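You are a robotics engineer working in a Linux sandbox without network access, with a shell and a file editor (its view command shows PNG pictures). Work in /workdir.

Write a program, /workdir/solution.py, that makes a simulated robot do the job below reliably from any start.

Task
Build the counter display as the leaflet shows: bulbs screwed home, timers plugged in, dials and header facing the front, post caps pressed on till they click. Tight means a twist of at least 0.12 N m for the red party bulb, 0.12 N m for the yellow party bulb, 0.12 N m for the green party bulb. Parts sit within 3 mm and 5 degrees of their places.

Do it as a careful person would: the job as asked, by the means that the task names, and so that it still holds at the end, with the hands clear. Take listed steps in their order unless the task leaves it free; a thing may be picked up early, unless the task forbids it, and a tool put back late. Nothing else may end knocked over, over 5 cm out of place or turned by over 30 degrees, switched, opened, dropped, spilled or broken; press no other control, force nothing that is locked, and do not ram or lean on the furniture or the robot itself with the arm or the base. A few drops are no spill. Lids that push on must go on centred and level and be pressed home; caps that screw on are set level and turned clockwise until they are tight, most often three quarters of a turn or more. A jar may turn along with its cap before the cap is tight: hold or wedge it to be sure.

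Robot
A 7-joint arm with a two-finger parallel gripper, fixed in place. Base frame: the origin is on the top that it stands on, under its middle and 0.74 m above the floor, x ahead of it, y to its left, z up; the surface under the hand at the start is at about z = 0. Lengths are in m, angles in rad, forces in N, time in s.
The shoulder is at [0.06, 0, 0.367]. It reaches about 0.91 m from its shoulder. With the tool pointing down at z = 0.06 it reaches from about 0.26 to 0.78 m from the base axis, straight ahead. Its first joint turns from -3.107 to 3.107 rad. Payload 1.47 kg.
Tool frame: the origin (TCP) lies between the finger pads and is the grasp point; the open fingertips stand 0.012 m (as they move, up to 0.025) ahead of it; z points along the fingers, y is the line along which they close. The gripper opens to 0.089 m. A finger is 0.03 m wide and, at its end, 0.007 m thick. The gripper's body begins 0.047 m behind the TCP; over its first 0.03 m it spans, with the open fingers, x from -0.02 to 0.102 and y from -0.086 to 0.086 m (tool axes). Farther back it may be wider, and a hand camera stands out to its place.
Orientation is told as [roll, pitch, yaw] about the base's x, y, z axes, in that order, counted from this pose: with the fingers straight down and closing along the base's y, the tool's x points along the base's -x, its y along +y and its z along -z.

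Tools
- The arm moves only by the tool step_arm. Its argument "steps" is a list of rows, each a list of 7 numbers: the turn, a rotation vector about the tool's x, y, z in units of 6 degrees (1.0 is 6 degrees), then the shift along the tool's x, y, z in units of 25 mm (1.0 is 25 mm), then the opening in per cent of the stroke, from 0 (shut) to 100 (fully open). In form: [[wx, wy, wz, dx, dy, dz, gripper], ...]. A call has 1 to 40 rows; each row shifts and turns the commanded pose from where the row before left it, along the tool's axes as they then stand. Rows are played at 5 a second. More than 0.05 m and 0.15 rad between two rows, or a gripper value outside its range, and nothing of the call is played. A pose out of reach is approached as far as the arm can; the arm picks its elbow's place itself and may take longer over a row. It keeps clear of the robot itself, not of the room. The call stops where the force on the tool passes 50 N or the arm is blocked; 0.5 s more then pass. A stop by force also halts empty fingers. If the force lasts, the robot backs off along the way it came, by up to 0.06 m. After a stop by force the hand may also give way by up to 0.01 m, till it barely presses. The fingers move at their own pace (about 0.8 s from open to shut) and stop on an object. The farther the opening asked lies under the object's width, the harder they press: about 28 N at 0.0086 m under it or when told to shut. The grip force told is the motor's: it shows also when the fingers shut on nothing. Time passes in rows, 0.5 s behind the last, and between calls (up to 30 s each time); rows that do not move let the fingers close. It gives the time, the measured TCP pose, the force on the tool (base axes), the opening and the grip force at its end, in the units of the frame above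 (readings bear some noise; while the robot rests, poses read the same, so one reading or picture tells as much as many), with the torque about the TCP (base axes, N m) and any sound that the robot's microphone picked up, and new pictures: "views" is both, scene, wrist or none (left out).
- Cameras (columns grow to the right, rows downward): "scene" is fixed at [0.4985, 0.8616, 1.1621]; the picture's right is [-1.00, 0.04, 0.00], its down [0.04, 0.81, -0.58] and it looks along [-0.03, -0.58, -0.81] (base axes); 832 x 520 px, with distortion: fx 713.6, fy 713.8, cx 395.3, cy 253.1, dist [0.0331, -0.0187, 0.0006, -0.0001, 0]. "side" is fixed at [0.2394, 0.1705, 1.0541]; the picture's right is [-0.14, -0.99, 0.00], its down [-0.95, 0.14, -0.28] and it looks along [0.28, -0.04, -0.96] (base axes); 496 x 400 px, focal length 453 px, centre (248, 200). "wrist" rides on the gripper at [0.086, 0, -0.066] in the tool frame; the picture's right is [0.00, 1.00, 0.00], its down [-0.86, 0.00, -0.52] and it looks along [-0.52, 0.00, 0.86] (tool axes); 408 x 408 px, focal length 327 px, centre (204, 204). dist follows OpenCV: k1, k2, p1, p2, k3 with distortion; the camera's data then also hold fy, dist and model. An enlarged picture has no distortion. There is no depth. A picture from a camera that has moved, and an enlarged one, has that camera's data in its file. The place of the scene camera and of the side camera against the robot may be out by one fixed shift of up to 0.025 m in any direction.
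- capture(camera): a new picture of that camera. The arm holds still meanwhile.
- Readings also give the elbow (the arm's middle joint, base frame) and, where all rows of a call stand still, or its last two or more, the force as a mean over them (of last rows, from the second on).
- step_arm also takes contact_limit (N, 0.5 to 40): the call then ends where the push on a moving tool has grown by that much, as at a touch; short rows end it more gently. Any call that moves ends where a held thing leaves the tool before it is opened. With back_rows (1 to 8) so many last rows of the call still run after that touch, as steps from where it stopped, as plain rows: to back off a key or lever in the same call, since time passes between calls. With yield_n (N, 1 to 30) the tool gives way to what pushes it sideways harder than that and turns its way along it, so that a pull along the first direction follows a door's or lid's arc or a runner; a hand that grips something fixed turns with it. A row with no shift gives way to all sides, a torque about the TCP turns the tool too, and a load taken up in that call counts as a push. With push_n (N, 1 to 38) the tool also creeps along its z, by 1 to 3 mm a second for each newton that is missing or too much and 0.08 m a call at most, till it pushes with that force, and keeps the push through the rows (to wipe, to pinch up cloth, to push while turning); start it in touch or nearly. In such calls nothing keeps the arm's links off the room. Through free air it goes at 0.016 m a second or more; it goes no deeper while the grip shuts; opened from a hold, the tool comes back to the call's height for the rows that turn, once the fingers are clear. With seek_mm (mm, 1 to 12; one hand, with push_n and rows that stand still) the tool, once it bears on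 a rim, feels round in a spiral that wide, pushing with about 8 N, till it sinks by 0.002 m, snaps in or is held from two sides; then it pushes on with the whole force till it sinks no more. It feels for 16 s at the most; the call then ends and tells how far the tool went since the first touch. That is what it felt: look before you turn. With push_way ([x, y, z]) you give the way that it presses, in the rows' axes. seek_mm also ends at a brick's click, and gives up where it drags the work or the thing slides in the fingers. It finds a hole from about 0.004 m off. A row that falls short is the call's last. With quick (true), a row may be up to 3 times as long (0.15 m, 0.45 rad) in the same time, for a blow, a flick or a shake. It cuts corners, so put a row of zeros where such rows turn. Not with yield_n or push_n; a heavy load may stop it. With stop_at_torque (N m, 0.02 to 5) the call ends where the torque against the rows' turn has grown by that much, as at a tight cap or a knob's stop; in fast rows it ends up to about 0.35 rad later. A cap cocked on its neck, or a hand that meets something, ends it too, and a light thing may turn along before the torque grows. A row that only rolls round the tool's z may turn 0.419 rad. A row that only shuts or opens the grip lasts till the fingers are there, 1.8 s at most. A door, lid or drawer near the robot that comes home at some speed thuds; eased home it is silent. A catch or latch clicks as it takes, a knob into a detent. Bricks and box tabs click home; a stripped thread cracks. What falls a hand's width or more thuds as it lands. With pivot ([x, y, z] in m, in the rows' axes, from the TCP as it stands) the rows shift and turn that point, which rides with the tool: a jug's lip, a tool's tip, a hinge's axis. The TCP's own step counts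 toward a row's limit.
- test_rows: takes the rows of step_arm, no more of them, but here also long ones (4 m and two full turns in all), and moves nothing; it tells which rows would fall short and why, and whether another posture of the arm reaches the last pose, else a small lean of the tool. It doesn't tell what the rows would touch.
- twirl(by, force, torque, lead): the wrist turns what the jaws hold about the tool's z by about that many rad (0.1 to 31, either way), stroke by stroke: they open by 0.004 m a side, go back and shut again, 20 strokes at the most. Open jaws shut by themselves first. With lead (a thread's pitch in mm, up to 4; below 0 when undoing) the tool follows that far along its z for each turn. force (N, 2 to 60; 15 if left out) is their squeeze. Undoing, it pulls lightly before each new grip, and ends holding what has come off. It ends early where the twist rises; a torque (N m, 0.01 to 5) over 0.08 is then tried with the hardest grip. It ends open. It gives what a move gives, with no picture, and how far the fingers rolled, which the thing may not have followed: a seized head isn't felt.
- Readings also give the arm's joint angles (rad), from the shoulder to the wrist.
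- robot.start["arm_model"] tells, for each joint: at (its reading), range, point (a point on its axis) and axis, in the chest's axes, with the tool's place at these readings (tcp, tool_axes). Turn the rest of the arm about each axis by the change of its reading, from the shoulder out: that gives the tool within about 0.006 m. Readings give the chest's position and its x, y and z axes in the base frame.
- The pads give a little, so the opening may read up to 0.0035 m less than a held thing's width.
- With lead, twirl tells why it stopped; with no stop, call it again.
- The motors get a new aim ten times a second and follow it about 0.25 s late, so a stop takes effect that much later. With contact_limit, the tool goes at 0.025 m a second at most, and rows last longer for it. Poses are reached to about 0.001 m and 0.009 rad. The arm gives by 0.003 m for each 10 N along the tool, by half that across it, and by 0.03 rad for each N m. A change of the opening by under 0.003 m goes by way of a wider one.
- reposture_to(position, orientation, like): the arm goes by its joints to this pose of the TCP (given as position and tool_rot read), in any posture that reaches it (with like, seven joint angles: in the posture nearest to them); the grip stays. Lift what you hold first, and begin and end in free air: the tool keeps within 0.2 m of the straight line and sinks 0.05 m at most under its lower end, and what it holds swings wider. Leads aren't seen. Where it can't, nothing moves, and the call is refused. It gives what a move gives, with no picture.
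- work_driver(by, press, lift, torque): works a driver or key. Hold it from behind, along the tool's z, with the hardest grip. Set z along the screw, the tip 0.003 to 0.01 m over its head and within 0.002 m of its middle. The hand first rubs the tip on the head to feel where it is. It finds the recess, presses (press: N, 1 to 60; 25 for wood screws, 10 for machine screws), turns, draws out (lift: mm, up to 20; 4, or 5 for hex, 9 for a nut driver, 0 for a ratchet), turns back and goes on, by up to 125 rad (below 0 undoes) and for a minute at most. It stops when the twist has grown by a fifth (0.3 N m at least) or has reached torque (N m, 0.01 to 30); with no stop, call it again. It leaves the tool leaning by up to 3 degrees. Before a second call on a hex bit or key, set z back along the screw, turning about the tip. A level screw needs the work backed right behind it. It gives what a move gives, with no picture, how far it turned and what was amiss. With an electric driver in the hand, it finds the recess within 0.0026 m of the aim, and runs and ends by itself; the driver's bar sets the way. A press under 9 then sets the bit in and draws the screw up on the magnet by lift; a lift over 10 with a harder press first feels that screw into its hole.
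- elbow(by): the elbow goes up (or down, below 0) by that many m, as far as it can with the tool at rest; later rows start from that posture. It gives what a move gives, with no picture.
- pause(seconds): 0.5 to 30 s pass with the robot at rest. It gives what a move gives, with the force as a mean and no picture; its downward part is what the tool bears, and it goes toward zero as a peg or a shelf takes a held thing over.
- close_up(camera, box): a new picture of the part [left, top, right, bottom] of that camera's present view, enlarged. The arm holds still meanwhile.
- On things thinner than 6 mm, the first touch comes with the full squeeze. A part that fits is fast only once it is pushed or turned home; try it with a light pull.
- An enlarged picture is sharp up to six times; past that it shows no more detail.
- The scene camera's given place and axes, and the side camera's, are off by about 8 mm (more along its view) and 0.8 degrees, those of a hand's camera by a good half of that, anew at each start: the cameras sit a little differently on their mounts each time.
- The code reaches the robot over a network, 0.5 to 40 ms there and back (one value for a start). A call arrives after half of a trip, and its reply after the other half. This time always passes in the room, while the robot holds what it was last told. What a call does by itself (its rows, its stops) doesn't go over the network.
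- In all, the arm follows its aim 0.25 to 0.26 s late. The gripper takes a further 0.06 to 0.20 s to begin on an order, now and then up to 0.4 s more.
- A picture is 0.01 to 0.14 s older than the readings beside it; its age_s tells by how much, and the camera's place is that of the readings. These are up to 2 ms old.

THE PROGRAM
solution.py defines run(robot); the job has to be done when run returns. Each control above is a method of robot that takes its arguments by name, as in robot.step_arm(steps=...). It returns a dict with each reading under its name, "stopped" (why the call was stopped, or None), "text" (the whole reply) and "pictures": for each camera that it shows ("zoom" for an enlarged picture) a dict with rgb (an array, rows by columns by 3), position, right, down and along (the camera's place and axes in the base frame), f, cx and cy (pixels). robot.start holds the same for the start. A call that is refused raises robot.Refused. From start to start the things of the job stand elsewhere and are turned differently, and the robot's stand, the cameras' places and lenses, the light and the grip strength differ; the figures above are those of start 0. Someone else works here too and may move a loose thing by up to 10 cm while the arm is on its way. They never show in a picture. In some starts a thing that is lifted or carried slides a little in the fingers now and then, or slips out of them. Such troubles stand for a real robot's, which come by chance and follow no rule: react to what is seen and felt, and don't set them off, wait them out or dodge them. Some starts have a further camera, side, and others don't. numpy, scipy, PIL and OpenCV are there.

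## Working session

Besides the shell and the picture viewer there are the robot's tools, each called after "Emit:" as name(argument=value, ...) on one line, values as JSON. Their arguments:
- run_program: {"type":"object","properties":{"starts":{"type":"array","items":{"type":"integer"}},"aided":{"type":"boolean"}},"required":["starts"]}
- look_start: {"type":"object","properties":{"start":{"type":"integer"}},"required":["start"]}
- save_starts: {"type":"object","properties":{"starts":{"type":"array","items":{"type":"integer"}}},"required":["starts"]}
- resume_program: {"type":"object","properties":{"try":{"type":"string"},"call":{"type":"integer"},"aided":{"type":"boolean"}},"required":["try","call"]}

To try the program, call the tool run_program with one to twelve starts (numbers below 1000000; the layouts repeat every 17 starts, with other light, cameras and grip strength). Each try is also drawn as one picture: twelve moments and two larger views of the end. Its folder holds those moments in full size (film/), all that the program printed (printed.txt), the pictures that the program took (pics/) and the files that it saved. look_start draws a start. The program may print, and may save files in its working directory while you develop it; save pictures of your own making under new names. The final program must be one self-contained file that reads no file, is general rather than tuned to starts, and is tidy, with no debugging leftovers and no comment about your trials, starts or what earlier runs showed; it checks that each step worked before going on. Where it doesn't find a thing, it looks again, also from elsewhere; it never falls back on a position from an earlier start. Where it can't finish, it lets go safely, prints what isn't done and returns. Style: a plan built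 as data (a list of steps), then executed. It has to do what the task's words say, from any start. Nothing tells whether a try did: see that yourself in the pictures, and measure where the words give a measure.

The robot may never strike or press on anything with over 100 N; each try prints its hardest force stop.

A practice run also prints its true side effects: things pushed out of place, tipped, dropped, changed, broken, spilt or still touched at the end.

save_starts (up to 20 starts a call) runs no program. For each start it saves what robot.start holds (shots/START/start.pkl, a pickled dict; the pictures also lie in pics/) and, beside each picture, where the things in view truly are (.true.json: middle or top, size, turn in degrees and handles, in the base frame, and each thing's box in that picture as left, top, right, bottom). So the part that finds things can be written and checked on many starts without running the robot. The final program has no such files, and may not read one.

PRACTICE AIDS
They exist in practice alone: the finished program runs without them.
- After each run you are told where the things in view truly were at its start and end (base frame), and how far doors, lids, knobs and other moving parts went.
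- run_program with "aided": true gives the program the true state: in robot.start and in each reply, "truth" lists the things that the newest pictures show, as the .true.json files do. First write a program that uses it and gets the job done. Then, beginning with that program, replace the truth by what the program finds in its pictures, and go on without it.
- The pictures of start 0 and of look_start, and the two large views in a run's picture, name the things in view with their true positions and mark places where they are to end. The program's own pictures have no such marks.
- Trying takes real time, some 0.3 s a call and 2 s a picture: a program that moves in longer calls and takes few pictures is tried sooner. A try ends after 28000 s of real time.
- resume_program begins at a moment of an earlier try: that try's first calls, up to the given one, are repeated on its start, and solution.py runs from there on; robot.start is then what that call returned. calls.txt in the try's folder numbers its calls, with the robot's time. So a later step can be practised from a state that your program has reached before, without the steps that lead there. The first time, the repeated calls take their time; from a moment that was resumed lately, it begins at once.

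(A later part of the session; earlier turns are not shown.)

Emit:
run_program(starts=[219,220,221,222,223,224,225,226,227,228,233,235], aided=true)

```text
start 219: the program ran to its end; ended at 1911 s after 1088 calls; force stops 0; side effects: none; picture: runs/052_start219/film.png
truly, at the start (base frame, m): grooved post middle [0.286, 0.645, 0.098], turned -90.0 degrees; grooved post middle [0.386, 0.645, 0.098], turned -90.0 degrees; header board middle [0.346, 0.715, 0.074], turned 0.0 degrees; red price ticket middle [0.371, 0.565, 0.027], turned -90.0 degrees; yellow price ticket middle [0.441, 0.565, 0.027], turned -90.0 degrees; green price ticket middle [0.301, 0.565, 0.027], turned -90.0 degrees; post cap middle [0.199, 0.616, 0.018], turned 151.0 degrees; post cap middle [0.211, 0.56, 0.018], turned -90.0 degrees; red party bulb middle [0.416, 0.075, 0.048], turned -90.0 degrees; yellow party bulb middle [0.236, 0.075, 0.048], turned -90.0 degrees; green party bulb middle [0.326, 0.075, 0.048], turned -90.0 degrees; dial timer middle [0.275, -0.016, 0.038], turned -5.0 degrees; dial timer middle [0.404, -0.015, 0.035], turned 38.0 degrees; display plinth middle [0.256, 0.32, 0.04], turned -90.0 degrees; display kit board middle [0.326, 0.32, 0.019], turned -90.0 degrees; display leaflet middle [0.596, 0.32, 0.133], turned -90.0 degrees
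truly, at the end (base frame, m): grooved post middle [0.322, 0.44, 0.124], turned -90.0 degrees; grooved post middle [0.323, 0.2, 0.124], turned 90.0 degrees; header board middle [0.323, 0.32, 0.135], turned -90.0 degrees; red price ticket middle [0.253, 0.47, 0.107], turned -89.0 degrees; yellow price ticket middle [0.191, 0.32, 0.053], turned -90.0 degrees; green price ticket middle [0.191, 0.248, 0.053], turned -90.0 degrees; post cap middle [0.323, 0.2, 0.212], turned -179.0 degrees; post cap middle [0.322, 0.44, 0.212], turned -90.0 degrees; red party bulb middle [0.261, 0.392, 0.083], turned -27.0 degrees; yellow party bulb middle [0.262, 0.32, 0.083], turned 101.0 degrees; green party bulb middle [0.262, 0.248, 0.083], turned 161.0 degrees; dial timer middle [0.132, 0.101, 0.026], turned -155.0 degrees; dial timer middle [0.234, 0.469, 0.066], turned -90.0 degrees; display plinth middle [0.257, 0.32, 0.04], turned -90.0 degrees; display kit board middle [0.326, 0.32, 0.019], turned -90.0 degrees
                                                                                                                                                                                                                                                                                                                                                                                                                                                                                                                                                                                                                                                                                                                                                                                                                                                                                                                                                                                                                                                                                                                                                                                                                                                                                                                                                                                                                                    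                                                                                                                                                                                                                                                                                                                                                                                                                                                                                                                                                                                                                                                                                                                                                                                                           plinth moved [0.5 0.7] worst (131.3, 'right timer') ['plug in the right timer [  71. -103.  -40.] yaw -65 tilt 90', 'slot in the red ticket [-78.  62.  54.] yaw 0 tilt 1'] NOT DONE ['plug in the right timer', 'slot in the red ticket'] ['AttributeError("\'NoneType\' object has no attribute \'kind\'")'] calls 1088 real 1254 cpu 237 pics 313

start 220: the program ran to its end; ended at 1213 s after 734 calls; force stops 0; side effects: none; picture: runs/052_start220/film.png
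truly, at the start (base frame, m): grooved post middle [0.694, 0.289, 0.098], turned -135.0 degrees; grooved post middle [0.764, 0.218, 0.098], turned -135.0 degrees; header board middle [0.786, 0.296, 0.074], turned -45.0 degrees; red price ticket middle [0.697, 0.172, 0.027], turned -135.0 degrees; yellow price ticket middle [0.747, 0.123, 0.027], turned -135.0 degrees; green price ticket middle [0.648, 0.222, 0.027], turned -135.0 degrees; post cap middle [0.654, 0.33, 0.018], turned -10.0 degrees; post cap middle [0.581, 0.282, 0.018], turned -135.0 degrees; red party bulb middle [0.383, -0.206, 0.048], turned -135.0 degrees; yellow party bulb middle [0.27, -0.062, 0.048], turned -60.0 degrees; green party bulb middle [0.319, -0.142, 0.048], turned -135.0 degrees; dial timer middle [0.199, -0.185, 0.04], turned -135.0 degrees; dial timer middle [0.306, -0.267, 0.04], turned -138.0 degrees; display leaflet middle [0.683, -0.16, 0.133], turned -135.0 degrees; display kit board middle [0.492, 0.031, 0.019], turned -135.0 degrees; display plinth middle [0.443, 0.081, 0.04], turned -135.0 degrees
truly, at the end (base frame, m): grooved post middle [0.574, 0.118, 0.124], turned -135.0 degrees; grooved post middle [0.404, -0.051, 0.124], turned 45.0 degrees; header board middle [0.489, 0.034, 0.135], turned -135.0 degrees; red price ticket middle [0.446, 0.178, 0.053], turned -135.0 degrees; yellow price ticket middle [0.396, 0.127, 0.053], turned -135.0 degrees; green price ticket middle [0.345, 0.076, 0.053], turned -135.0 degrees; post cap middle [0.404, -0.051, 0.212], turned -135.0 degrees; post cap middle [0.574, 0.118, 0.212], turned -135.0 degrees; red party bulb middle [0.497, 0.128, 0.083], turned -73.0 degrees; yellow party bulb middle [0.446, 0.077, 0.083],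 turned 80.0 degrees; green party bulb middle [0.395, 0.026, 0.083], turned -102.0 degrees; dial timer middle [0.322, -0.009, 0.066], turned -135.0 degrees; dial timer middle [0.532, 0.201, 0.066], turned -135.0 degrees; display plinth middle [0.442, 0.08, 0.04], turned -135.0 degrees; display kit board middle [0.492, 0.031, 0.019], turned -135.0 degrees
                                                                                                                                                                                                                                                                                                                                                                                                                                                                                                                                                                                                                                                                                                                                                                                                                                                                                                                                                                                                                                                                                                                                                                                                                                                                                                                                                                                                                                                                                                                                                                                                                                                                                                                                                                                                                                                                                                                                                                                                                                                                                                                           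                                                                                                                                                                                                                                                                                                                                                                plinth moved [-0.  -0.1] worst (1.2, 'left timer') [] NOT DONE [] [] calls 734 real 973 cpu 158 pics 139

start 221: the program ran to its end; ended at 1176 s after 696 calls; force stops 0; side effects: none; picture: runs/052_start221/film.png
truly, at the start (base frame, m): grooved post middle [0.694, 0.289, 0.098], turned -135.0 degrees; grooved post middle [0.764, 0.218, 0.098], turned -135.0 degrees; header board middle [0.786, 0.296, 0.074], turned -45.0 degrees; red price ticket middle [0.697, 0.173, 0.027], turned -135.0 degrees; yellow price ticket middle [0.747, 0.123, 0.027], turned -135.0 degrees; green price ticket middle [0.648, 0.222, 0.027], turned -135.0 degrees; post cap middle [0.63, 0.332, 0.018], turned -135.0 degrees; post cap middle [0.581, 0.282, 0.018], turned -135.0 degrees; red party bulb middle [0.372, -0.223, 0.048], turned -34.0 degrees; yellow party bulb middle [0.255, -0.078, 0.048], turned -135.0 degrees; green party bulb middle [0.319, -0.142, 0.048], turned -135.0 degrees; dial timer middle [0.199, -0.185, 0.04], turned -135.0 degrees; dial timer middle [0.291, -0.276, 0.04], turned -135.0 degrees; display plinth middle [0.443, 0.081, 0.04], turned -135.0 degrees; display kit board middle [0.492, 0.031, 0.019], turned -135.0 degrees; display leaflet middle [0.698, -0.151, 0.133], turned -135.0 degrees
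truly, at the end (base frame, m): grooved post middle [0.573, 0.118, 0.124], turned -135.0 degrees; grooved post middle [0.404, -0.051, 0.124], turned 45.0 degrees; header board middle [0.488, 0.033, 0.135], turned -135.0 degrees; red price ticket middle [0.447, 0.178, 0.053], turned 44.0 degrees; yellow price ticket middle [0.439, 0.121, 0.037], turned -161.0 degrees; green price ticket middle [0.344, 0.076, 0.053], turned -134.0 degrees; post cap middle [0.404, -0.051, 0.212], turned 135.0 degrees; post cap middle [0.573, 0.118, 0.212], turned -135.0 degrees; red party bulb middle [0.496, 0.127, 0.083], turned 30.0 degrees; yellow party bulb middle [0.445, 0.076, 0.083], turned -102.0 degrees; green party bulb middle [0.395, 0.026, 0.083], turned -141.0 degrees; dial timer middle [0.322, -0.008, 0.066], turned -135.0 degrees; dial timer middle [0.532, 0.201, 0.066], turned -135.0 degrees; display plinth middle [0.442, 0.08, 0.04], turned -135.0 degrees; display kit board middle [0.492, 0.031, 0.019], turned -135.0 degrees; display leaflet middle [0.699, -0.152, 0.133], turned -135.0 degrees
                                                                                                                                                                                                                                                                                                                                                                                                                                                                                                                                                                                                                                                                                                                                                                                                                                                                                                                                                                                                                                                                                                                                                                                                                                                                                                                                         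                                                                                                                                                                                                                                                                                                                                                                                                                                                                                                                                                                                                                                                                                                                                                                                                                                                                                                                           plinth moved [2.2 0.3] worst (46.9, 'yellow ticket') ['slot in the red ticket [-0.8  0.2 -0. ] yaw 179 tilt 0', 'slot in the yellow ticket [-26.9  34.9 -16. ] yaw -26 tilt 90'] NOT DONE ['slot in the yellow ticket'] ['AttributeError("\'NoneType\' object has no attribute \'kind\'")'] calls 696 real 912 cpu 144 pics 132

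start 222: the program ran to its end; ended at 953 s after 570 calls; force stops 0; side effects: none; picture: runs/052_start222/film.png
truly, at the start (base frame, m): grooved post middle [0.694, 0.289, 0.098], turned -135.0 degrees; grooved post middle [0.764, 0.218, 0.098], turned -135.0 degrees; header board middle [0.786, 0.296, 0.074], turned -45.0 degrees; red price ticket middle [0.697, 0.172, 0.027], turned -135.0 degrees; yellow price ticket middle [0.747, 0.123, 0.027], turned -135.0 degrees; green price ticket middle [0.648, 0.222, 0.027], turned -135.0 degrees; post cap middle [0.63, 0.331, 0.018], turned -135.0 degrees; post cap middle [0.583, 0.262, 0.018], turned -3.0 degrees; red party bulb middle [0.378, -0.227, 0.048], turned -43.0 degrees; yellow party bulb middle [0.255, -0.079, 0.048], turned -135.0 degrees; green party bulb middle [0.319, -0.142, 0.048], turned -135.0 degrees; dial timer middle [0.199, -0.185, 0.04], turned -135.0 degrees; dial timer middle [0.291, -0.277, 0.04], turned -135.0 degrees; display plinth middle [0.443, 0.081, 0.04], turned -135.0 degrees; display kit board middle [0.492, 0.031, 0.019], turned -135.0 degrees
truly, at the end (base frame, m): grooved post middle [0.574, 0.119, 0.124], turned -135.0 degrees; grooved post middle [0.404, -0.05, 0.124], turned 45.0 degrees; header board middle [0.489, 0.034, 0.135], turned -135.0 degrees; red price ticket middle [0.447, 0.178, 0.053], turned -135.0 degrees; yellow price ticket middle [0.396, 0.127, 0.053], turned -135.0 degrees; green price ticket middle [0.346, 0.077, 0.053], turned -135.0 degrees; post cap middle [0.574, 0.119, 0.212], turned -135.0 degrees; post cap middle [0.404, -0.05, 0.212], turned -46.0 degrees; red party bulb middle [0.497, 0.128, 0.083],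 turned 49.0 degrees; yellow party bulb middle [0.446, 0.077, 0.083], turned -103.0 degrees; green party bulb middle [0.395, 0.027, 0.083], turned -105.0 degrees; dial timer middle [0.323, -0.007, 0.066], turned -135.0 degrees; dial timer middle [0.533, 0.202, 0.066], turned -135.0 degrees; display plinth middle [0.443, 0.081, 0.04], turned -135.0 degrees; display kit board middle [0.492, 0.031, 0.019], turned -135.0 degrees
                                                                                                                                                                                                                                                                                                                                                                                                                                                                                                                                                                                                                                                                                                                                                                                                                                                                                                                                                                                                                                                                                                                                                                                                                                                                                                                                                                                                                                                                                                                                                                                                                                                                                                                                                                                                                                                                                                                                                                                                                                                   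                                                                                                                                                                                                                                                                                                                                                                                                                                         plinth moved [ 0.4 -0.4] worst (1.2, 'left timer') [] NOT DONE [] [] calls 570 real 739 cpu 101 pics 98

start 223: the program ran to its end; ended at 1291 s after 807 calls; force stops 0; side effects: none; picture: runs/052_start223/film.png
truly, at the start (base frame, m): grooved post middle [0.286, 0.445, 0.098], turned -90.0 degrees; grooved post middle [0.386, 0.445, 0.098], turned -90.0 degrees; header board middle [0.346, 0.515, 0.074], turned 0.0 degrees; red price ticket middle [0.371, 0.365, 0.027], turned -90.0 degrees; yellow price ticket middle [0.441, 0.365, 0.027], turned -90.0 degrees; green price ticket middle [0.301, 0.365, 0.027], turned -90.0 degrees; post cap middle [0.211, 0.43, 0.018], turned -90.0 degrees; post cap middle [0.206, 0.375, 0.018], turned 6.0 degrees; red party bulb middle [0.425, -0.144, 0.048], turned -33.0 degrees; yellow party bulb middle [0.236, -0.125, 0.048], turned -90.0 degrees; green party bulb middle [0.326, -0.125, 0.048], turned -90.0 degrees; dial timer middle [0.271, -0.24, 0.04], turned -90.0 degrees; dial timer middle [0.395, -0.255, 0.04], turned -45.0 degrees; display plinth middle [0.256, 0.12, 0.04], turned -90.0 degrees; shipping label middle [0.243, 0.665, 0.075], turned -90.0 degrees; display kit board middle [0.326, 0.12, 0.019], turned -90.0 degrees
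truly, at the end (base frame, m): grooved post middle [0.321, 0.24, 0.124], turned -90.0 degrees; grooved post middle [0.322, 0.0, 0.124], turned 90.0 degrees; header board middle [0.321, 0.12, 0.135], turned -90.0 degrees; red price ticket middle [0.189, 0.192, 0.053], turned -90.0 degrees; yellow price ticket middle [0.189, 0.119, 0.053], turned -90.0 degrees; green price ticket middle [0.189, 0.048, 0.053], turned 90.0 degrees; post cap middle [0.321, 0.24, 0.212], turned -90.0 degrees; post cap middle [0.322, 0.0, 0.212], turned 0.0 degrees; red party bulb middle [0.261, 0.192, 0.083], turned 178.0 degrees; yellow party bulb middle [0.261, 0.12, 0.083], turned -61.0 degrees; green party bulb middle [0.261, 0.048, 0.083], turned -118.0 degrees; dial timer middle [0.234, -0.028, 0.066], turned -90.0 degrees; dial timer middle [0.233, 0.269, 0.066], turned -90.0 degrees; display plinth middle [0.256, 0.12, 0.04], turned -90.0 degrees; display kit board middle [0.326, 0.12, 0.019], turned -90.0 degrees; display leaflet middle [0.596, 0.12, 0.133], turned -90.0 degrees
                                                                                                                                                                                                                                                                                                                                                                                                                                                                                                                                                                                                                                                                                                                                                                                                                                                                                                                                                                                                                                                                                                                                                                                                                                                                                                                                                                  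                                                                                                                                                                                                                                                                                                                                                                                                                                                                                                                                                                                                                                                                                                                                                                                                                                                                                                                                                                                                                                                             plinth moved [ 0.1 -0.5] worst (1.4, 'yellow ticket') ['slot in the green ticket [-0. -1. -0.] yaw -180 tilt 0'] NOT DONE [] [] calls 807 real 1001 cpu 152 pics 147

start 224: the program ran to its end; ended at 1124 s after 684 calls; force stops 0; side effects: none; picture: runs/052_start224/film.png
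truly, at the start (base frame, m): grooved post middle [0.286, 0.645, 0.098], turned -90.0 degrees; grooved post middle [0.386, 0.645, 0.098], turned -90.0 degrees; header board middle [0.346, 0.715, 0.074], turned 0.0 degrees; red price ticket middle [0.371, 0.565, 0.027], turned -90.0 degrees; yellow price ticket middle [0.441, 0.565, 0.027], turned -90.0 degrees; green price ticket middle [0.301, 0.565, 0.027], turned -90.0 degrees; post cap middle [0.211, 0.63, 0.018], turned -90.0 degrees; post cap middle [0.211, 0.56, 0.018], turned -90.0 degrees; red party bulb middle [0.436, 0.068, 0.048], turned 159.0 degrees; yellow party bulb middle [0.236, 0.08, 0.048], turned -89.0 degrees; green party bulb middle [0.326, 0.075, 0.048], turned -90.0 degrees; dial timer middle [0.254, 0.032, 0.035], turned 126.0 degrees; dial timer middle [0.398, -0.031, 0.04], turned 12.0 degrees; display plinth middle [0.256, 0.32, 0.04], turned -90.0 degrees; display kit board middle [0.326, 0.32, 0.019], turned -90.0 degrees
truly, at the end (base frame, m): grooved post middle [0.322, 0.439, 0.124], turned -90.0 degrees; grooved post middle [0.322, 0.2, 0.124], turned 90.0 degrees; header board middle [0.322, 0.32, 0.135], turned -90.0 degrees; red price ticket middle [0.19, 0.392, 0.053], turned -90.0 degrees; yellow price ticket middle [0.19, 0.32, 0.053], turned -90.0 degrees; green price ticket middle [0.19, 0.248, 0.053], turned -90.0 degrees; post cap middle [0.322, 0.2, 0.212], turned -91.0 degrees; post cap middle [0.322, 0.439, 0.212], turned 180.0 degrees; red party bulb middle [0.261, 0.392, 0.083], turned 159.0 degrees; yellow party bulb middle [0.261, 0.32, 0.083], turned -41.0 degrees; green party bulb middle [0.261, 0.248, 0.083], turned 140.0 degrees; dial timer middle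 [0.234, 0.171, 0.066], turned -90.0 degrees; dial timer middle [0.234, 0.469, 0.067], turned -90.0 degrees; display plinth middle [0.256, 0.32, 0.04], turned -90.0 degrees; display kit board middle [0.326, 0.32, 0.019], turned -90.0 degrees
                                                                                                                                                                                                                                                                                                                                                                                                                                                                                                                                                                                                                                                                                                                                                                                                                                                                                                                                                                                                                                                                                                                                                                                                                                                                                                                                                                                                                                                                                                                                                                                                                                                                                                                                                                                                                                                                                                                                                                                                                                                                                                                                                                                                                                              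                                                                                                                                                                                                                                               plinth moved [0.6 0.2] worst (1.4, 'left timer') [] NOT DONE [] [] calls 684 real 850 cpu 125 pics 118

start 225: the program ran to its end; ended at 967 s after 614 calls; force stops 0; side effects: none; picture: runs/052_start225/film.png
truly, at the start (base frame, m): grooved post middle [0.286, 0.445, 0.098], turned -90.0 degrees; grooved post middle [0.386, 0.445, 0.098], turned -90.0 degrees; header board middle [0.346, 0.515, 0.074], turned 0.0 degrees; red price ticket middle [0.371, 0.365, 0.027], turned -90.0 degrees; yellow price ticket middle [0.441, 0.365, 0.027], turned -90.0 degrees; green price ticket middle [0.301, 0.365, 0.027], turned -90.0 degrees; post cap middle [0.218, 0.443, 0.018], turned 75.0 degrees; post cap middle [0.22, 0.342, 0.018], turned -111.0 degrees; red party bulb middle [0.416, -0.125, 0.048], turned -90.0 degrees; yellow party bulb middle [0.236, -0.125, 0.048], turned -90.0 degrees; green party bulb middle [0.326, -0.125, 0.048], turned -90.0 degrees; dial timer middle [0.271, -0.24, 0.04], turned -90.0 degrees; dial timer middle [0.39, -0.213, 0.036], turned 171.0 degrees; display leaflet middle [0.597, 0.118, 0.133], turned -90.0 degrees; display kit board middle [0.326, 0.12, 0.019], turned -90.0 degrees; display plinth middle [0.256, 0.12, 0.04], turned -90.0 degrees
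truly, at the end (base frame, m): grooved post middle [0.321, 0.0, 0.124], turned 90.0 degrees; grooved post middle [0.321, 0.239, 0.124], turned -90.0 degrees; header board middle [0.321, 0.12, 0.135], turned -90.0 degrees; red price ticket middle [0.22, 0.17, 0.053], turned 87.0 degrees; yellow price ticket middle [0.189, 0.12, 0.053], turned -90.0 degrees; green price ticket middle [0.189, 0.047, 0.053], turned -90.0 degrees; post cap middle [0.321, 0.239, 0.212], turned 90.0 degrees; post cap middle [0.321, 0.0, 0.212], turned -90.0 degrees; red party bulb middle [0.26, 0.192, 0.083], turned -26.0 degrees; yellow party bulb middle [0.261, 0.12, 0.083], turned -25.0 degrees; green party bulb middle [0.261, 0.048, 0.083], turned -57.0 degrees; dial timer middle [0.233, 0.268, 0.066], turned -90.0 degrees; dial timer middle [0.234, -0.028, 0.066], turned -90.0 degrees; display plinth middle [0.256, 0.12, 0.04], turned -90.0 degrees; display kit board middle [0.326, 0.12, 0.019], turned -90.0 degrees
                                                                                                                                                                                                                                                                                                                                                                                                                                                                                                                                                                                                                                                                                                                                                                                                                                                                                                                                                                                                                                                                                                                                                                                                                                                                                                                                                                                                                                       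                                                                                                                                                                                                                                                                                                                                                                                                                                                                                                                                                                                                                                                                                                                                                                                                                                                                                                   plinth moved [ 0.9 -0.6] worst (37.2, 'red ticket') ['slot in the red ticket [22. 30. -0.] yaw 176 tilt 180'] NOT DONE ['slot in the red ticket'] ['AttributeError("\'NoneType\' object has no attribute \'kind\'")'] calls 614 real 726 cpu 103 pics 109

start 226: the program ran to its end; ended at 888 s after 562 calls; force stops 0; side effects: none; picture: runs/052_start226/film.png
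truly, at the start (base frame, m): grooved post middle [0.694, 0.289, 0.098], turned -135.0 degrees; grooved post middle [0.764, 0.218, 0.098], turned -135.0 degrees; header board middle [0.786, 0.296, 0.074], turned -45.0 degrees; red price ticket middle [0.697, 0.172, 0.027], turned -135.0 degrees; yellow price ticket middle [0.747, 0.123, 0.027], turned -135.0 degrees; green price ticket middle [0.648, 0.222, 0.027], turned -135.0 degrees; post cap middle [0.63, 0.332, 0.018], turned -135.0 degrees; post cap middle [0.581, 0.282, 0.018], turned -135.0 degrees; red party bulb middle [0.372, -0.225, 0.048], turned -149.0 degrees; yellow party bulb middle [0.255, -0.079, 0.048], turned -135.0 degrees; green party bulb middle [0.319, -0.142, 0.048], turned -135.0 degrees; dial timer middle [0.199, -0.185, 0.04], turned -135.0 degrees; dial timer middle [0.291, -0.277, 0.04], turned -135.0 degrees; display plinth middle [0.443, 0.081, 0.04], turned -135.0 degrees; display kit board middle [0.492, 0.031, 0.019], turned -135.0 degrees; display leaflet middle [0.683, -0.16, 0.133], turned -135.0 degrees
truly, at the end (base frame, m): grooved post middle [0.574, 0.118, 0.124], turned -135.0 degrees; grooved post middle [0.403, -0.051, 0.124], turned 45.0 degrees; header board middle [0.488, 0.034, 0.135], turned -135.0 degrees; red price ticket middle [0.446, 0.178, 0.053], turned -135.0 degrees; yellow price ticket middle [0.395, 0.127, 0.053], turned -135.0 degrees; green price ticket middle [0.344, 0.076, 0.053], turned -135.0 degrees; post cap middle [0.403, -0.051, 0.212], turned 135.0 degrees; post cap middle [0.574, 0.118, 0.212], turned -135.0 degrees; red party bulb middle [0.497, 0.128, 0.083], turned 11.0 degrees; yellow party bulb middle [0.446, 0.077, 0.083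], turned -102.0 degrees; green party bulb middle [0.395, 0.026, 0.083], turned -104.0 degrees; dial timer middle [0.322, -0.008, 0.066], turned -135.0 degrees; dial timer middle [0.532, 0.201, 0.066], turned -135.0 degrees; display plinth middle [0.442, 0.08, 0.04], turned -135.0 degrees; display kit board middle [0.492, 0.031, 0.019], turned -135.0 degrees
                                                                                                                                                                                                                                                                                                                                                                                                                                                                                                                                                                                                                                                                                                                                                                                                                                                                                                                                                                                                                                                                                                                                                                                                                                                                                                                                                                                                                                                                                                                                                                                                                                                                                                                                                                                                                                                                                                                                                                                                                                                                                                                       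                                                                                                                                                                                                                                                                                                                                                                      plinth moved [ 1.3 -0.2] worst (1.2, 'left timer') [] NOT DONE [] [] calls 562 real 666 cpu 90 pics 97

start 227: the program ran to its end; ended at 827 s after 510 calls; force stops 0; side effects: none; picture: runs/052_start227/film.png
truly, at the start (base frame, m): grooved post middle [0.658, 0.254, 0.098], turned -135.0 degrees; grooved post middle [0.729, 0.183, 0.098], turned -135.0 degrees; header board middle [0.75, 0.261, 0.074], turned -45.0 degrees; red price ticket middle [0.662, 0.137, 0.027], turned -135.0 degrees; yellow price ticket middle [0.711, 0.088, 0.027], turned -135.0 degrees; green price ticket middle [0.612, 0.187, 0.027], turned -135.0 degrees; post cap middle [0.595, 0.296, 0.018], turned -135.0 degrees; post cap middle [0.545, 0.233, 0.018], turned -40.0 degrees; red party bulb middle [0.347, -0.241, 0.048], turned -135.0 degrees; yellow party bulb middle [0.22, -0.114, 0.048], turned -135.0 degrees; green party bulb middle [0.284, -0.178, 0.048], turned -135.0 degrees; dial timer middle [0.163, -0.22, 0.04], turned -135.0 degrees; dial timer middle [0.264, -0.314, 0.04], turned 11.0 degrees; display leaflet middle [0.647, -0.195, 0.133], turned -135.0 degrees; display kit board middle [0.457, -0.004, 0.019], turned -135.0 degrees; display plinth middle [0.407, 0.045, 0.04], turned -135.0 degrees
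truly, at the end (base frame, m): grooved post middle [0.539, 0.083, 0.124], turned -135.0 degrees; grooved post middle [0.369, -0.086, 0.124], turned 45.0 degrees; header board middle [0.454, -0.002, 0.135], turned -135.0 degrees; red price ticket middle [0.412, 0.143, 0.053], turned -135.0 degrees; yellow price ticket middle [0.36, 0.092, 0.053], turned -135.0 degrees; green price ticket middle [0.309, 0.041, 0.053], turned -135.0 degrees; post cap middle [0.539, 0.083, 0.212], turned 135.0 degrees; post cap middle [0.369, -0.086, 0.212], turned 135.0 degrees; red party bulb middle [0.462, 0.093, 0.083], turned -73.0 degrees; yellow party bulb middle [0.411, 0.042, 0.083], turned -103.0 degrees; green party bulb middle [0.33, -0.005, 0.061], turned 40.0 degrees; dial timer middle [0.288, -0.043, 0.066], turned -135.0 degrees; dial timer middle [0.497, 0.166, 0.066], turned -135.0 degrees; display plinth middle [0.407, 0.045, 0.04], turned -135.0 degrees; display kit board middle [0.457, -0.004, 0.019], turned -135.0 degrees
                                                                                                                                                                                                                                                                                                                                                                                                                                                                                                                                                                                                                                                                                                                                                                                                                                                                                                                                                                                                                                                                                                                                                                                                                                                                                                                                                                                                             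                                                                                                                                                                                                                                                                                                                                                                                                                                                                                                                                                                                                                                                                                                                                                                                                                                                                                                                         plinth moved [-0.4  0.5] worst (36.9, 'green bulb') ['screw in the green bulb [ 17.8 -24.1 -21.5] yaw 0 tilt 107'] NOT DONE ['screw in the green bulb'] ['AttributeError("\'NoneType\' object has no attribute \'kind\'")'] calls 510 real 639 cpu 95 pics 92

start 228: the program ran to its end; ended at 985 s after 609 calls; force stops 0; side effects: none; picture: runs/052_start228/film.png
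truly, at the start (base frame, m): grooved post middle [0.286, 0.145, 0.098], turned -90.0 degrees; grooved post middle [0.386, 0.145, 0.098], turned -90.0 degrees; header board middle [0.346, 0.215, 0.074], turned 0.0 degrees; red price ticket middle [0.371, 0.065, 0.027], turned -90.0 degrees; yellow price ticket middle [0.441, 0.065, 0.027], turned -90.0 degrees; green price ticket middle [0.301, 0.065, 0.027], turned -90.0 degrees; post cap middle [0.211, 0.13, 0.018], turned -90.0 degrees; post cap middle [0.211, 0.06, 0.018], turned -90.0 degrees; red party bulb middle [0.416, -0.425, 0.048], turned -90.0 degrees; yellow party bulb middle [0.254, -0.442, 0.048], turned -141.0 degrees; green party bulb middle [0.326, -0.425, 0.048], turned -90.0 degrees; dial timer middle [0.271, -0.54, 0.04], turned -90.0 degrees; dial timer middle [0.401, -0.54, 0.04], turned -90.0 degrees; display plinth middle [0.256, -0.18, 0.04], turned -90.0 degrees; display kit board middle [0.326, -0.18, 0.019], turned -90.0 degrees; blue tape gun middle [0.332, -0.716, 0.029], turned 2.0 degrees
truly, at the end (base frame, m): grooved post middle [0.322, -0.299, 0.124], turned 90.0 degrees; grooved post middle [0.322, -0.06, 0.124], turned -90.0 degrees; header board middle [0.322, -0.18, 0.135], turned -90.0 degrees; red price ticket middle [0.189, -0.108, 0.053], turned -90.0 degrees; yellow price ticket middle [0.19, -0.179, 0.053], turned -90.0 degrees; green price ticket middle [0.19, -0.251, 0.053], turned -90.0 degrees; post cap middle [0.322, -0.06, 0.212], turned -89.0 degrees; post cap middle [0.322, -0.299, 0.212], turned -179.0 degrees; red party bulb middle [0.261, -0.108, 0.083], turned -56.0 degrees; yellow party bulb middle [0.261, -0.18, 0.083], turned -108.0 degrees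; green party bulb middle [0.261, -0.252, 0.083], turned -115.0 degrees; dial timer middle [0.234, -0.031, 0.066], turned -90.0 degrees; dial timer middle [0.234, -0.329, 0.066], turned -90.0 degrees; display plinth middle [0.256, -0.18, 0.04], turned -90.0 degrees; display kit board middle [0.326, -0.18, 0.019], turned -90.0 degrees
                                                                                                                                                                                                                                                                                                                                                                                                                                                                                                                                                                                                                                                                                                                                                                                                                                                                                                                                                                                                                                                                                                                                                                                                                                                                                                                                                                                                                                                                                                                                                                                                                                                                                                                                                                                                                                                                                                                                                                                                                                                                                                                                                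                                                                                                                                                                                                                                                                                                                                              plinth moved [0.1 0.5] worst (1.1, 'right post') [] NOT DONE [] [] calls 609 real 740 cpu 95 pics 101

start 233: the program ran to its end; ended at 1322 s after 752 calls; force stops 0; side effects: none; picture: runs/052_start233/film.png
truly, at the start (base frame, m): grooved post middle [0.286, 0.645, 0.098], turned -90.0 degrees; grooved post middle [0.386, 0.645, 0.098], turned -90.0 degrees; header board middle [0.346, 0.715, 0.074], turned 0.0 degrees; red price ticket middle [0.371, 0.565, 0.027], turned -90.0 degrees; yellow price ticket middle [0.441, 0.565, 0.027], turned -90.0 degrees; green price ticket middle [0.301, 0.565, 0.027], turned -90.0 degrees; post cap middle [0.211, 0.63, 0.018], turned -90.0 degrees; post cap middle [0.211, 0.56, 0.018], turned -90.0 degrees; red party bulb middle [0.416, 0.075, 0.048], turned -90.0 degrees; yellow party bulb middle [0.236, 0.075, 0.048], turned -90.0 degrees; green party bulb middle [0.326, 0.075, 0.048], turned -90.0 degrees; dial timer middle [0.281, 0.001, 0.035], turned 117.0 degrees; dial timer middle [0.41, -0.028, 0.04], turned 103.0 degrees; display plinth middle [0.256, 0.32, 0.04], turned -90.0 degrees; display kit board middle [0.326, 0.32, 0.019], turned -90.0 degrees; display leaflet middle [0.596, 0.32, 0.133], turned -90.0 degrees
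truly, at the end (base frame, m): grooved post middle [0.322, 0.44, 0.124], turned -90.0 degrees; grooved post middle [0.321, 0.2, 0.124], turned 90.0 degrees; header board middle [0.321, 0.321, 0.135], turned -90.0 degrees; red price ticket middle [0.19, 0.392, 0.053], turned 89.0 degrees; yellow price ticket middle [0.189, 0.32, 0.053], turned -90.0 degrees; green price ticket middle [0.189, 0.248, 0.053], turned -89.0 degrees; post cap middle [0.321, 0.2, 0.212], turned 180.0 degrees; post cap middle [0.322, 0.44, 0.212], turned -2.0 degrees; red party bulb middle [0.261, 0.392, 0.083], turned 163.0 degrees; yellow party bulb middle [0.261, 0.32, 0.083], turned -58.0 degrees; green party bulb middle [0.26, 0.248, 0.083], turned -59.0 degrees; dial timer middle [0.233, 0.172, 0.067], turned -90.0 degrees; dial timer middle [0.234, 0.469, 0.066], turned -90.0 degrees; display plinth middle [0.256, 0.32, 0.04], turned -90.0 degrees; display kit board middle [0.326, 0.32, 0.019], turned -90.0 degrees
                                                                                                                                                                                                                                                                                                                                                                                                                                                                                                                                                                                                                                                                                                                                                                                                                                                                                                                                                                                                                                                                                                                                                                                                                                                                                                                                                                                                                                        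                                                                                                                                                                                                                                                                                                                                                                                                                                                                                                                                                                                                                                                                                                                                                                                                                                                                                                                                                                                             plinth moved [ 0.3 -0.3] worst (1.4, 'right timer') ['slot in the red ticket [ 0.  0. -0.] yaw 178 tilt 0'] NOT DONE [] [] calls 752 real 999 cpu 142 pics 132

start 235: the program ran to its end; ended at 889 s after 553 calls; force stops 0; side effects: none; picture: runs/052_start235/film.png
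truly, at the start (base frame, m): grooved post middle [0.286, 0.345, 0.098], turned -90.0 degrees; grooved post middle [0.386, 0.345, 0.098], turned -90.0 degrees; header board middle [0.346, 0.415, 0.074], turned 0.0 degrees; red price ticket middle [0.371, 0.265, 0.027], turned -90.0 degrees; yellow price ticket middle [0.441, 0.265, 0.027], turned -90.0 degrees; green price ticket middle [0.301, 0.265, 0.027], turned -90.0 degrees; post cap middle [0.231, 0.336, 0.018], turned -117.0 degrees; post cap middle [0.211, 0.26, 0.018], turned -90.0 degrees; red party bulb middle [0.432, -0.241, 0.048], turned 42.0 degrees; yellow party bulb middle [0.236, -0.225, 0.048], turned -90.0 degrees; green party bulb middle [0.312, -0.244, 0.048], turned 47.0 degrees; dial timer middle [0.271, -0.34, 0.04], turned -90.0 degrees; dial timer middle [0.401, -0.34, 0.04], turned -90.0 degrees; display leaflet middle [0.596, 0.02, 0.133], turned -90.0 degrees; display kit board middle [0.326, 0.02, 0.019], turned -90.0 degrees; display plinth middle [0.256, 0.02, 0.04], turned -90.0 degrees
truly, at the end (base frame, m): grooved post middle [0.321, 0.14, 0.124], turned -90.0 degrees; grooved post middle [0.319, -0.1, 0.124], turned 90.0 degrees; header board middle [0.32, 0.02, 0.135], turned -90.0 degrees; red price ticket middle [0.143, 0.192, 0.007], turned 0.0 degrees; yellow price ticket middle [0.188, 0.021, 0.053], turned -90.0 degrees; green price ticket middle [0.188, -0.052, 0.053], turned -90.0 degrees; post cap middle [0.321, 0.14, 0.212], turned -90.0 degrees; post cap middle [0.319, -0.1, 0.212], turned 180.0 degrees; red party bulb middle [0.259, 0.092, 0.083], turned -124.0 degrees; yellow party bulb middle [0.259, 0.02, 0.083], turned -41.0 degrees; green party bulb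 middle [0.259, -0.052, 0.083], turned 66.0 degrees; dial timer middle [0.231, -0.127, 0.067], turned -90.0 degrees; dial timer middle [0.233, 0.168, 0.066], turned -90.0 degrees; display plinth middle [0.254, 0.02, 0.04], turned -90.0 degrees; display kit board middle [0.326, 0.02, 0.019], turned -90.0 degrees
                                                                                                                                                                                                                                                                                                                                                                                                                                                                                                                                                                                                                                                                                                                                                                                                                                                                                                                                                                                                                                                                                                                                                                                                                                                                                                                                                                                                                                                                                                                                                                                                                                                                                                                                                                                                                                                                                                                                                                                                                                                                                                                                                                       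                                                                                                                                                              plinth moved [ 0.3 -2.1] worst (118.9, 'red ticket') ['slot in the red ticket [-100.  -45.  -46.] yaw 90 tilt 90'] NOT DONE ['slot in the red ticket'] ['AttributeError("\'NoneType\' object has no attribute \'kind\'")'] calls 553 real 718 cpu 100 pics 103
```

```bash
cd /workdir; grep -h "by hand" runs/052*/printed.txt | sed 's/:.*//; s/ the [a-z]* / /' | sort | uniq -c; grep -h "^[a-z].*: " runs/052*/printed.txt | grep -v "by hand" | sed 's/ the [a-z]* / /' | sort | uniq -c; python3 - <<'E'
import re
for s,title in ((219,'right timer'),(219,'red ticket'),(221,'yellow ticket'),(225,'red ticket'),(227,'green bulb'),(235,'red ticket')):
    on=False;n=0;print('####',s)
    for l in open('runs/052_start%d/printed.txt'%s):
        if l.startswith('=='): on=title in l
        if on and n<17 and not l.startswith(' find') and 'thud' not in l: print(re.sub(' +',' ',l.rstrip())[:150]);n+=1
E
```

```text
     10 plug in timer
      9 press on cap
     15 screw in bulb
     13 slot in ticket
     16 stand up post
      5 plug in timer: it is nowhere to be seen
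      1 plug in timer: it lies badly in the hand
      3 plug in timer: there is no free way
      2 press on cap: the hand met something on its way to the part
      1 screw in bulb: it does not sit in its place
      4 screw in bulb: the hand met something on its way to the part
      1 screw in bulb: the part has left the fingers
      6 screw in bulb: there is no way to take hold of it
      1 slot in ticket: it does not find its slot
      6 slot in ticket: it is nowhere to be seen
      1 slot in ticket: it lies badly in the hand
      2 slot in ticket: the part has left the fingers
     18 slot in ticket: there is no way to take hold of it
      4 stand up post: it does not sit in its place
      2 stand up post: the hand met something on its way to the part
      2 stand up post: the part has left the fingers
#### 219
== plug in the right timer call 328 t=575
 choose 330 lean 15 seat 15 roll 0 w 52
 spot 333 dial timer False err [-4.3 4. -2. ] yaw -3 tilt 0.0/17 sup 0.25 n 25
 spot 333 dial timer False err [-4.3 4. -2. ] yaw -3 tilt 0.0/17 sup 0.25 n 25
 study 333 - 337 dial timer True at [359. 10. 35.] views 2 err [ 0.1 0.7 -0.5] yaw 0 tilt 16.9/17 sup 0.95 n 192 cpu 4
 choose 339 lean 40 seat 45 roll 0 w 52
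 spot 341 dial timer True err [ 0.5 0.3 -0.4] yaw 0 tilt 15.9/17 sup 0.96 n 96
plug in the right timer: there is no free way
plug in the right timer: there is no free way
plug in the right timer: there is no free way
 ~moved 349 step_arm t=613 dial timer [-149. -22. 66.] -> [ 219. -126. 27.] yaw -90.0 -21.0 tilt 90 tcp [240. -71. 306.]
 ~moved 349 step_arm t=613 dial timer [243. -16. 280.] -> [-149. -22. 66.] yaw -2.0 -90.0 tilt 1 tcp [240. -71. 306.]
DROP 349 at [272. -58. 252.]
plug in the right timer: by hand
 spot 355 dial timer False err [57.6 58.5 9.9] yaw 153 tilt 16.1/90 sup 0.21 n 21
 study 355 - 357 dial timer False at [398. 62. 35.] views 1 err [57.6 58.5 9.9] yaw 153 tilt 16.1/90 sup 0.37 n 22 cpu 1
 study 357 - 359 dial timer False at [ 224. -105. 35.] views 1 err [57.6 58.5 9.9] yaw 153 tilt 16.1/90 sup 0.31 n 32 cpu 1
#### 219
== slot in the red ticket call 572 t=1015
 spot 575 red price ticket True err [-0.7 -0.6 0. ] yaw 0 tilt 0.8/0 sup 0.97 n 77
 choose 577 lean 9 seat 9 roll 0 w 50
 spot 581 red price ticket True err [-0.4 0.3 0. ] yaw 0 tilt 0.7/0 sup 0.95 n 76
 ~moved 586 step_arm t=1036 red price ticket [-243. 114. 166.] -> [-150. -3. 107.] yaw -90.0 -89.0 tilt 1 tcp [-96. -51. 180.]
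DROP 586 at [-96. -48. 141.]
slot in the red ticket: by hand
 spot 590 red price ticket False err [ 53. -44.3 -54. ] yaw -1 tilt 0.1/1 sup 0.14 n 10
 spot 590 red price ticket False err [ 75.9 -44.2 -54. ] yaw -1 tilt 0.1/1 sup 0.19 n 17
 spot 590 red price ticket False err [ 53. -44.3 -54. ] yaw -1 tilt 0.1/1 sup 0.14 n 10
 spot 593 red price ticket False err [ 53. -44.3 -54. ] yaw -1 tilt 0.1/1 sup 0.12 n 5
 spot 595 red price ticket False err [ 53. -44.3 -54. ] yaw -1 tilt 0.1/1 sup 0.09 n 5
 spot 597 red price ticket False err [ 53. -44.3 -54. ] yaw -1 tilt 0.1/1 sup 0.00 n 0
 spot 599 red price ticket False err [ 53. -44.3 -54. ] yaw -1 tilt 0.1/1 sup 0.00 n 0
 spot 601 red price ticket False err [ 53. -44.3 -54. ] yaw -1 tilt 0.1/1 sup 0.00 n 0
 spot 603 red price ticket False err [ 53. -44.3 -54. ] yaw -1 tilt 0.1/1 sup 0.00 n 0
 spot 608 red price ticket False err [ 53. -44.3 -54. ] yaw -1 tilt 0.1/1 sup 0.00 n 0
#### 221
== slot in the yellow ticket call 372 t=644
 spot 376 yellow price ticket True err [-1.8 2.1 0.1] yaw -1 tilt 1.1/0 sup 0.82 n 66
 choose 378 lean 0 seat 0 roll 0 w 3
 spot 382 yellow price ticket True err [-1.4 -1.1 0.1] yaw 0 tilt 0.2/0 sup 0.98 n 57
 ~moved 387 step_arm t=668 yellow price ticket [-245. 184. 117.] -> [-26. -31. 37.] yaw -136.0 -161.0 tilt 90 tcp [-51. -38. 194.]
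DROP 387 at [-41. -38. 145.]
slot in the yellow ticket: by hand
 spot 391 yellow price ticket False err [-19. -6.8 15.6] yaw 26 tilt 12.3/90 sup 0.12 n 10
 spot 391 yellow price ticket False err [-2.7 -6.7 19.1] yaw 26 tilt 12.3/90 sup 0.14 n 13
 spot 391 yellow price ticket False err [-19. -6.8 15.6] yaw 26 tilt 12.3/90 sup 0.12 n 10
 study 391 - 396 yellow price ticket True at [-26. -33. 35.] views 2 err [-0.5 -0.4 -0.5] yaw 0 tilt 90.0/90 sup 0.76 n 91 cpu 4
 spot 399 yellow price ticket True err [ 0. -0. -0.5] yaw 0 tilt 90.0/90 sup 0.95 n 58
slot in the yellow ticket: there is no way to take hold of it
 spot 401 yellow price ticket True err [-0.5 -0.1 -0.5] yaw 0 tilt 90.0/90 sup 0.89 n 54
slot in the yellow ticket: there is no way to take hold of it
 spot 403 yellow price ticket True err [-0.4 0. -0.5] yaw 0 tilt 90.0/90 sup 0.93 n 57
slot in the yellow ticket: there is no way to take hold of it
#### 225
== slot in the red ticket call 248 t=430
 spot 251 red price ticket True err [ 0.4 -0.7 0. ] yaw 0 tilt 0.4/0 sup 0.97 n 78
 choose 253 lean 0 seat 0 roll 0 w 3
 spot 258 red price ticket True err [-0.1 0.2 0.1] yaw 0 tilt 0.5/0 sup 1.00 n 47
 ~moved 263 step_arm t=453 red price ticket [-246. 112. 118.] -> [-50. -36. 53.] yaw -90.0 87.0 tilt 180 tcp [-97. -55. 187.]
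DROP 263 at [-87. -55. 140.]
slot in the red ticket: by hand
 spot 268 red price ticket False err [-21.6 -29.2 0. ] yaw -177 tilt 0.0/180 sup 0.20 n 14
 spot 270 red price ticket False err [-40.2 -18.6 -0.4] yaw -177 tilt 12.7/180 sup 0.14 n 10
 spot 270 red price ticket False err [-19.9 -18.6 4.1] yaw -177 tilt 12.7/180 sup 0.17 n 14
 spot 270 red price ticket False err [-40.2 -18.6 -0.4] yaw -177 tilt 12.7/180 sup 0.14 n 10
 study 270 - 276 red price ticket True at [-44. -17. 35.] views 2 err [0.5 0.6 0.6] yaw -1 tilt 179.7/180 sup 0.99 n 135 cpu 3
 spot 278 red price ticket True err [0.6 0.6 0.6] yaw -1 tilt 179.7/180 sup 0.90 n 52
slot in the red ticket: there is no way to take hold of it
 spot 280 red price ticket True err [0.9 0.5 0.6] yaw 0 tilt 179.7/180 sup 0.88 n 51
slot in the red ticket: there is no way to take hold of it
 spot 282 red price ticket True err [0.6 0.6 0.6] yaw 0 tilt 179.7/180 sup 1.00 n 58
#### 227
== screw in the green bulb call 127 t=229
 choose 129 lean 0 seat 0 roll 0 w 45
 spot 132 green party bulb True err [ 0.3 0.1 -0.1] yaw - tilt 0.0/0 sup 1.00 n 48
 ~moved 137 step_arm t=245 green party bulb [245. 70. 138.] -> [ 96. -21. 61.] yaw -135.0 47.0 tilt 107 tcp [ 96. 24. 191.]
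DROP 137 at [ 96. 24. 132.]
 ~moved 138 step_arm t=246 green party bulb [ 96. -21. 61.] -> [ 91. -19. 61.] yaw 47.0 40.0 tilt 107 tcp [ 96. 24. 191.]
screw in the green bulb: by hand
 spot 142 green party bulb False err [ 4.7 43. 13.2] yaw - tilt 0.2/107 sup 0.04 n 2
 study 142 - 146 green party bulb True at [ 83. -49. 35.] views 2 err [-0.2 -0.3 -0.5] yaw - tilt 107.4/107 sup 0.85 n 167 cpu 3
 spot 148 green party bulb True err [-0.4 0.1 -0.5] yaw - tilt 107.4/107 sup 0.91 n 92
screw in the green bulb: there is no way to take hold of it
 spot 150 green party bulb True err [-0.4 -0.2 -0.4] yaw - tilt 107.4/107 sup 0.92 n 93
screw in the green bulb: there is no way to take hold of it
 spot 152 green party bulb True err [-0.4 -0.3 -0.4] yaw - tilt 107.4/107 sup 0.92 n 93
screw in the green bulb: there is no way to take hold of it
== screw in the green bulb call 152 t=265
 spot 154 green party bulb True err [-0.3 -0.4 -0.4] yaw - tilt 107.4/107 sup 0.88 n 89
#### 235
== slot in the red ticket call 285 t=488
 spot 288 red price ticket True err [-0.5 0.1 -0. ] yaw 0 tilt 0.8/0 sup 0.97 n 78
 choose 290 lean 24 seat 24 roll 0 w 3
 spot 294 red price ticket True err [-0.7 0.8 0.1] yaw -1 tilt 1.2/0 sup 0.96 n 43
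 ~moved 299 step_arm t=511 red price ticket [-243. 115. 166.] -> [-170. -105. 20.] yaw -91.0 0.0 tilt 88 tcp [-152. -70. 165.]
DROP 299 at [-143. -72. 122.]
 ~moved 300 step_arm t=512 red price ticket [-170. -105. 20.] -> [-172. -113. 7.] yaw 0.0 0.0 tilt 90 tcp [-152. -69. 166.]
slot in the red ticket: by hand
 spot 303 red price ticket False err [27.4 39.6 45.9] yaw 48 tilt 4.9/90 sup 0.15 n 10
 spot 303 red price ticket False err [22.8 43.8 45.9] yaw 48 tilt 4.9/90 sup 0.13 n 9
 spot 303 red price ticket False err [27.4 39.6 45.9] yaw 48 tilt 4.9/90 sup 0.15 n 10
 study 303 - 308 red price ticket True at [-189. -101. 35.] views 2 err [-0.8 0. 0.7] yaw 0 tilt 90.1/90 sup 0.92 n 122 cpu 4
 spot 311 red price ticket False err [-0.8 0. 0.7] yaw 0 tilt 90.1/90 sup 0.09 n 8
 spot 311 post cap True err [-1.1 1.8 0. ] yaw 0 tilt 0.0/0 sup 0.75 n 33
 spot 311 red price ticket False err [-0.8 0. 0.7] yaw 0 tilt 90.1/90 sup 0.09 n 8
 spot 313 red price ticket False err [-0.8 0. 0.7] yaw 0 tilt 90.1/90 sup 0.41 n 25
 study 313 - 317 red price ticket True at [-180. -96. 35.] views 2 err [-0.8 0.2 0. ] yaw 0 tilt 89.5/90 sup 0.91 n 116 cpu 4
```

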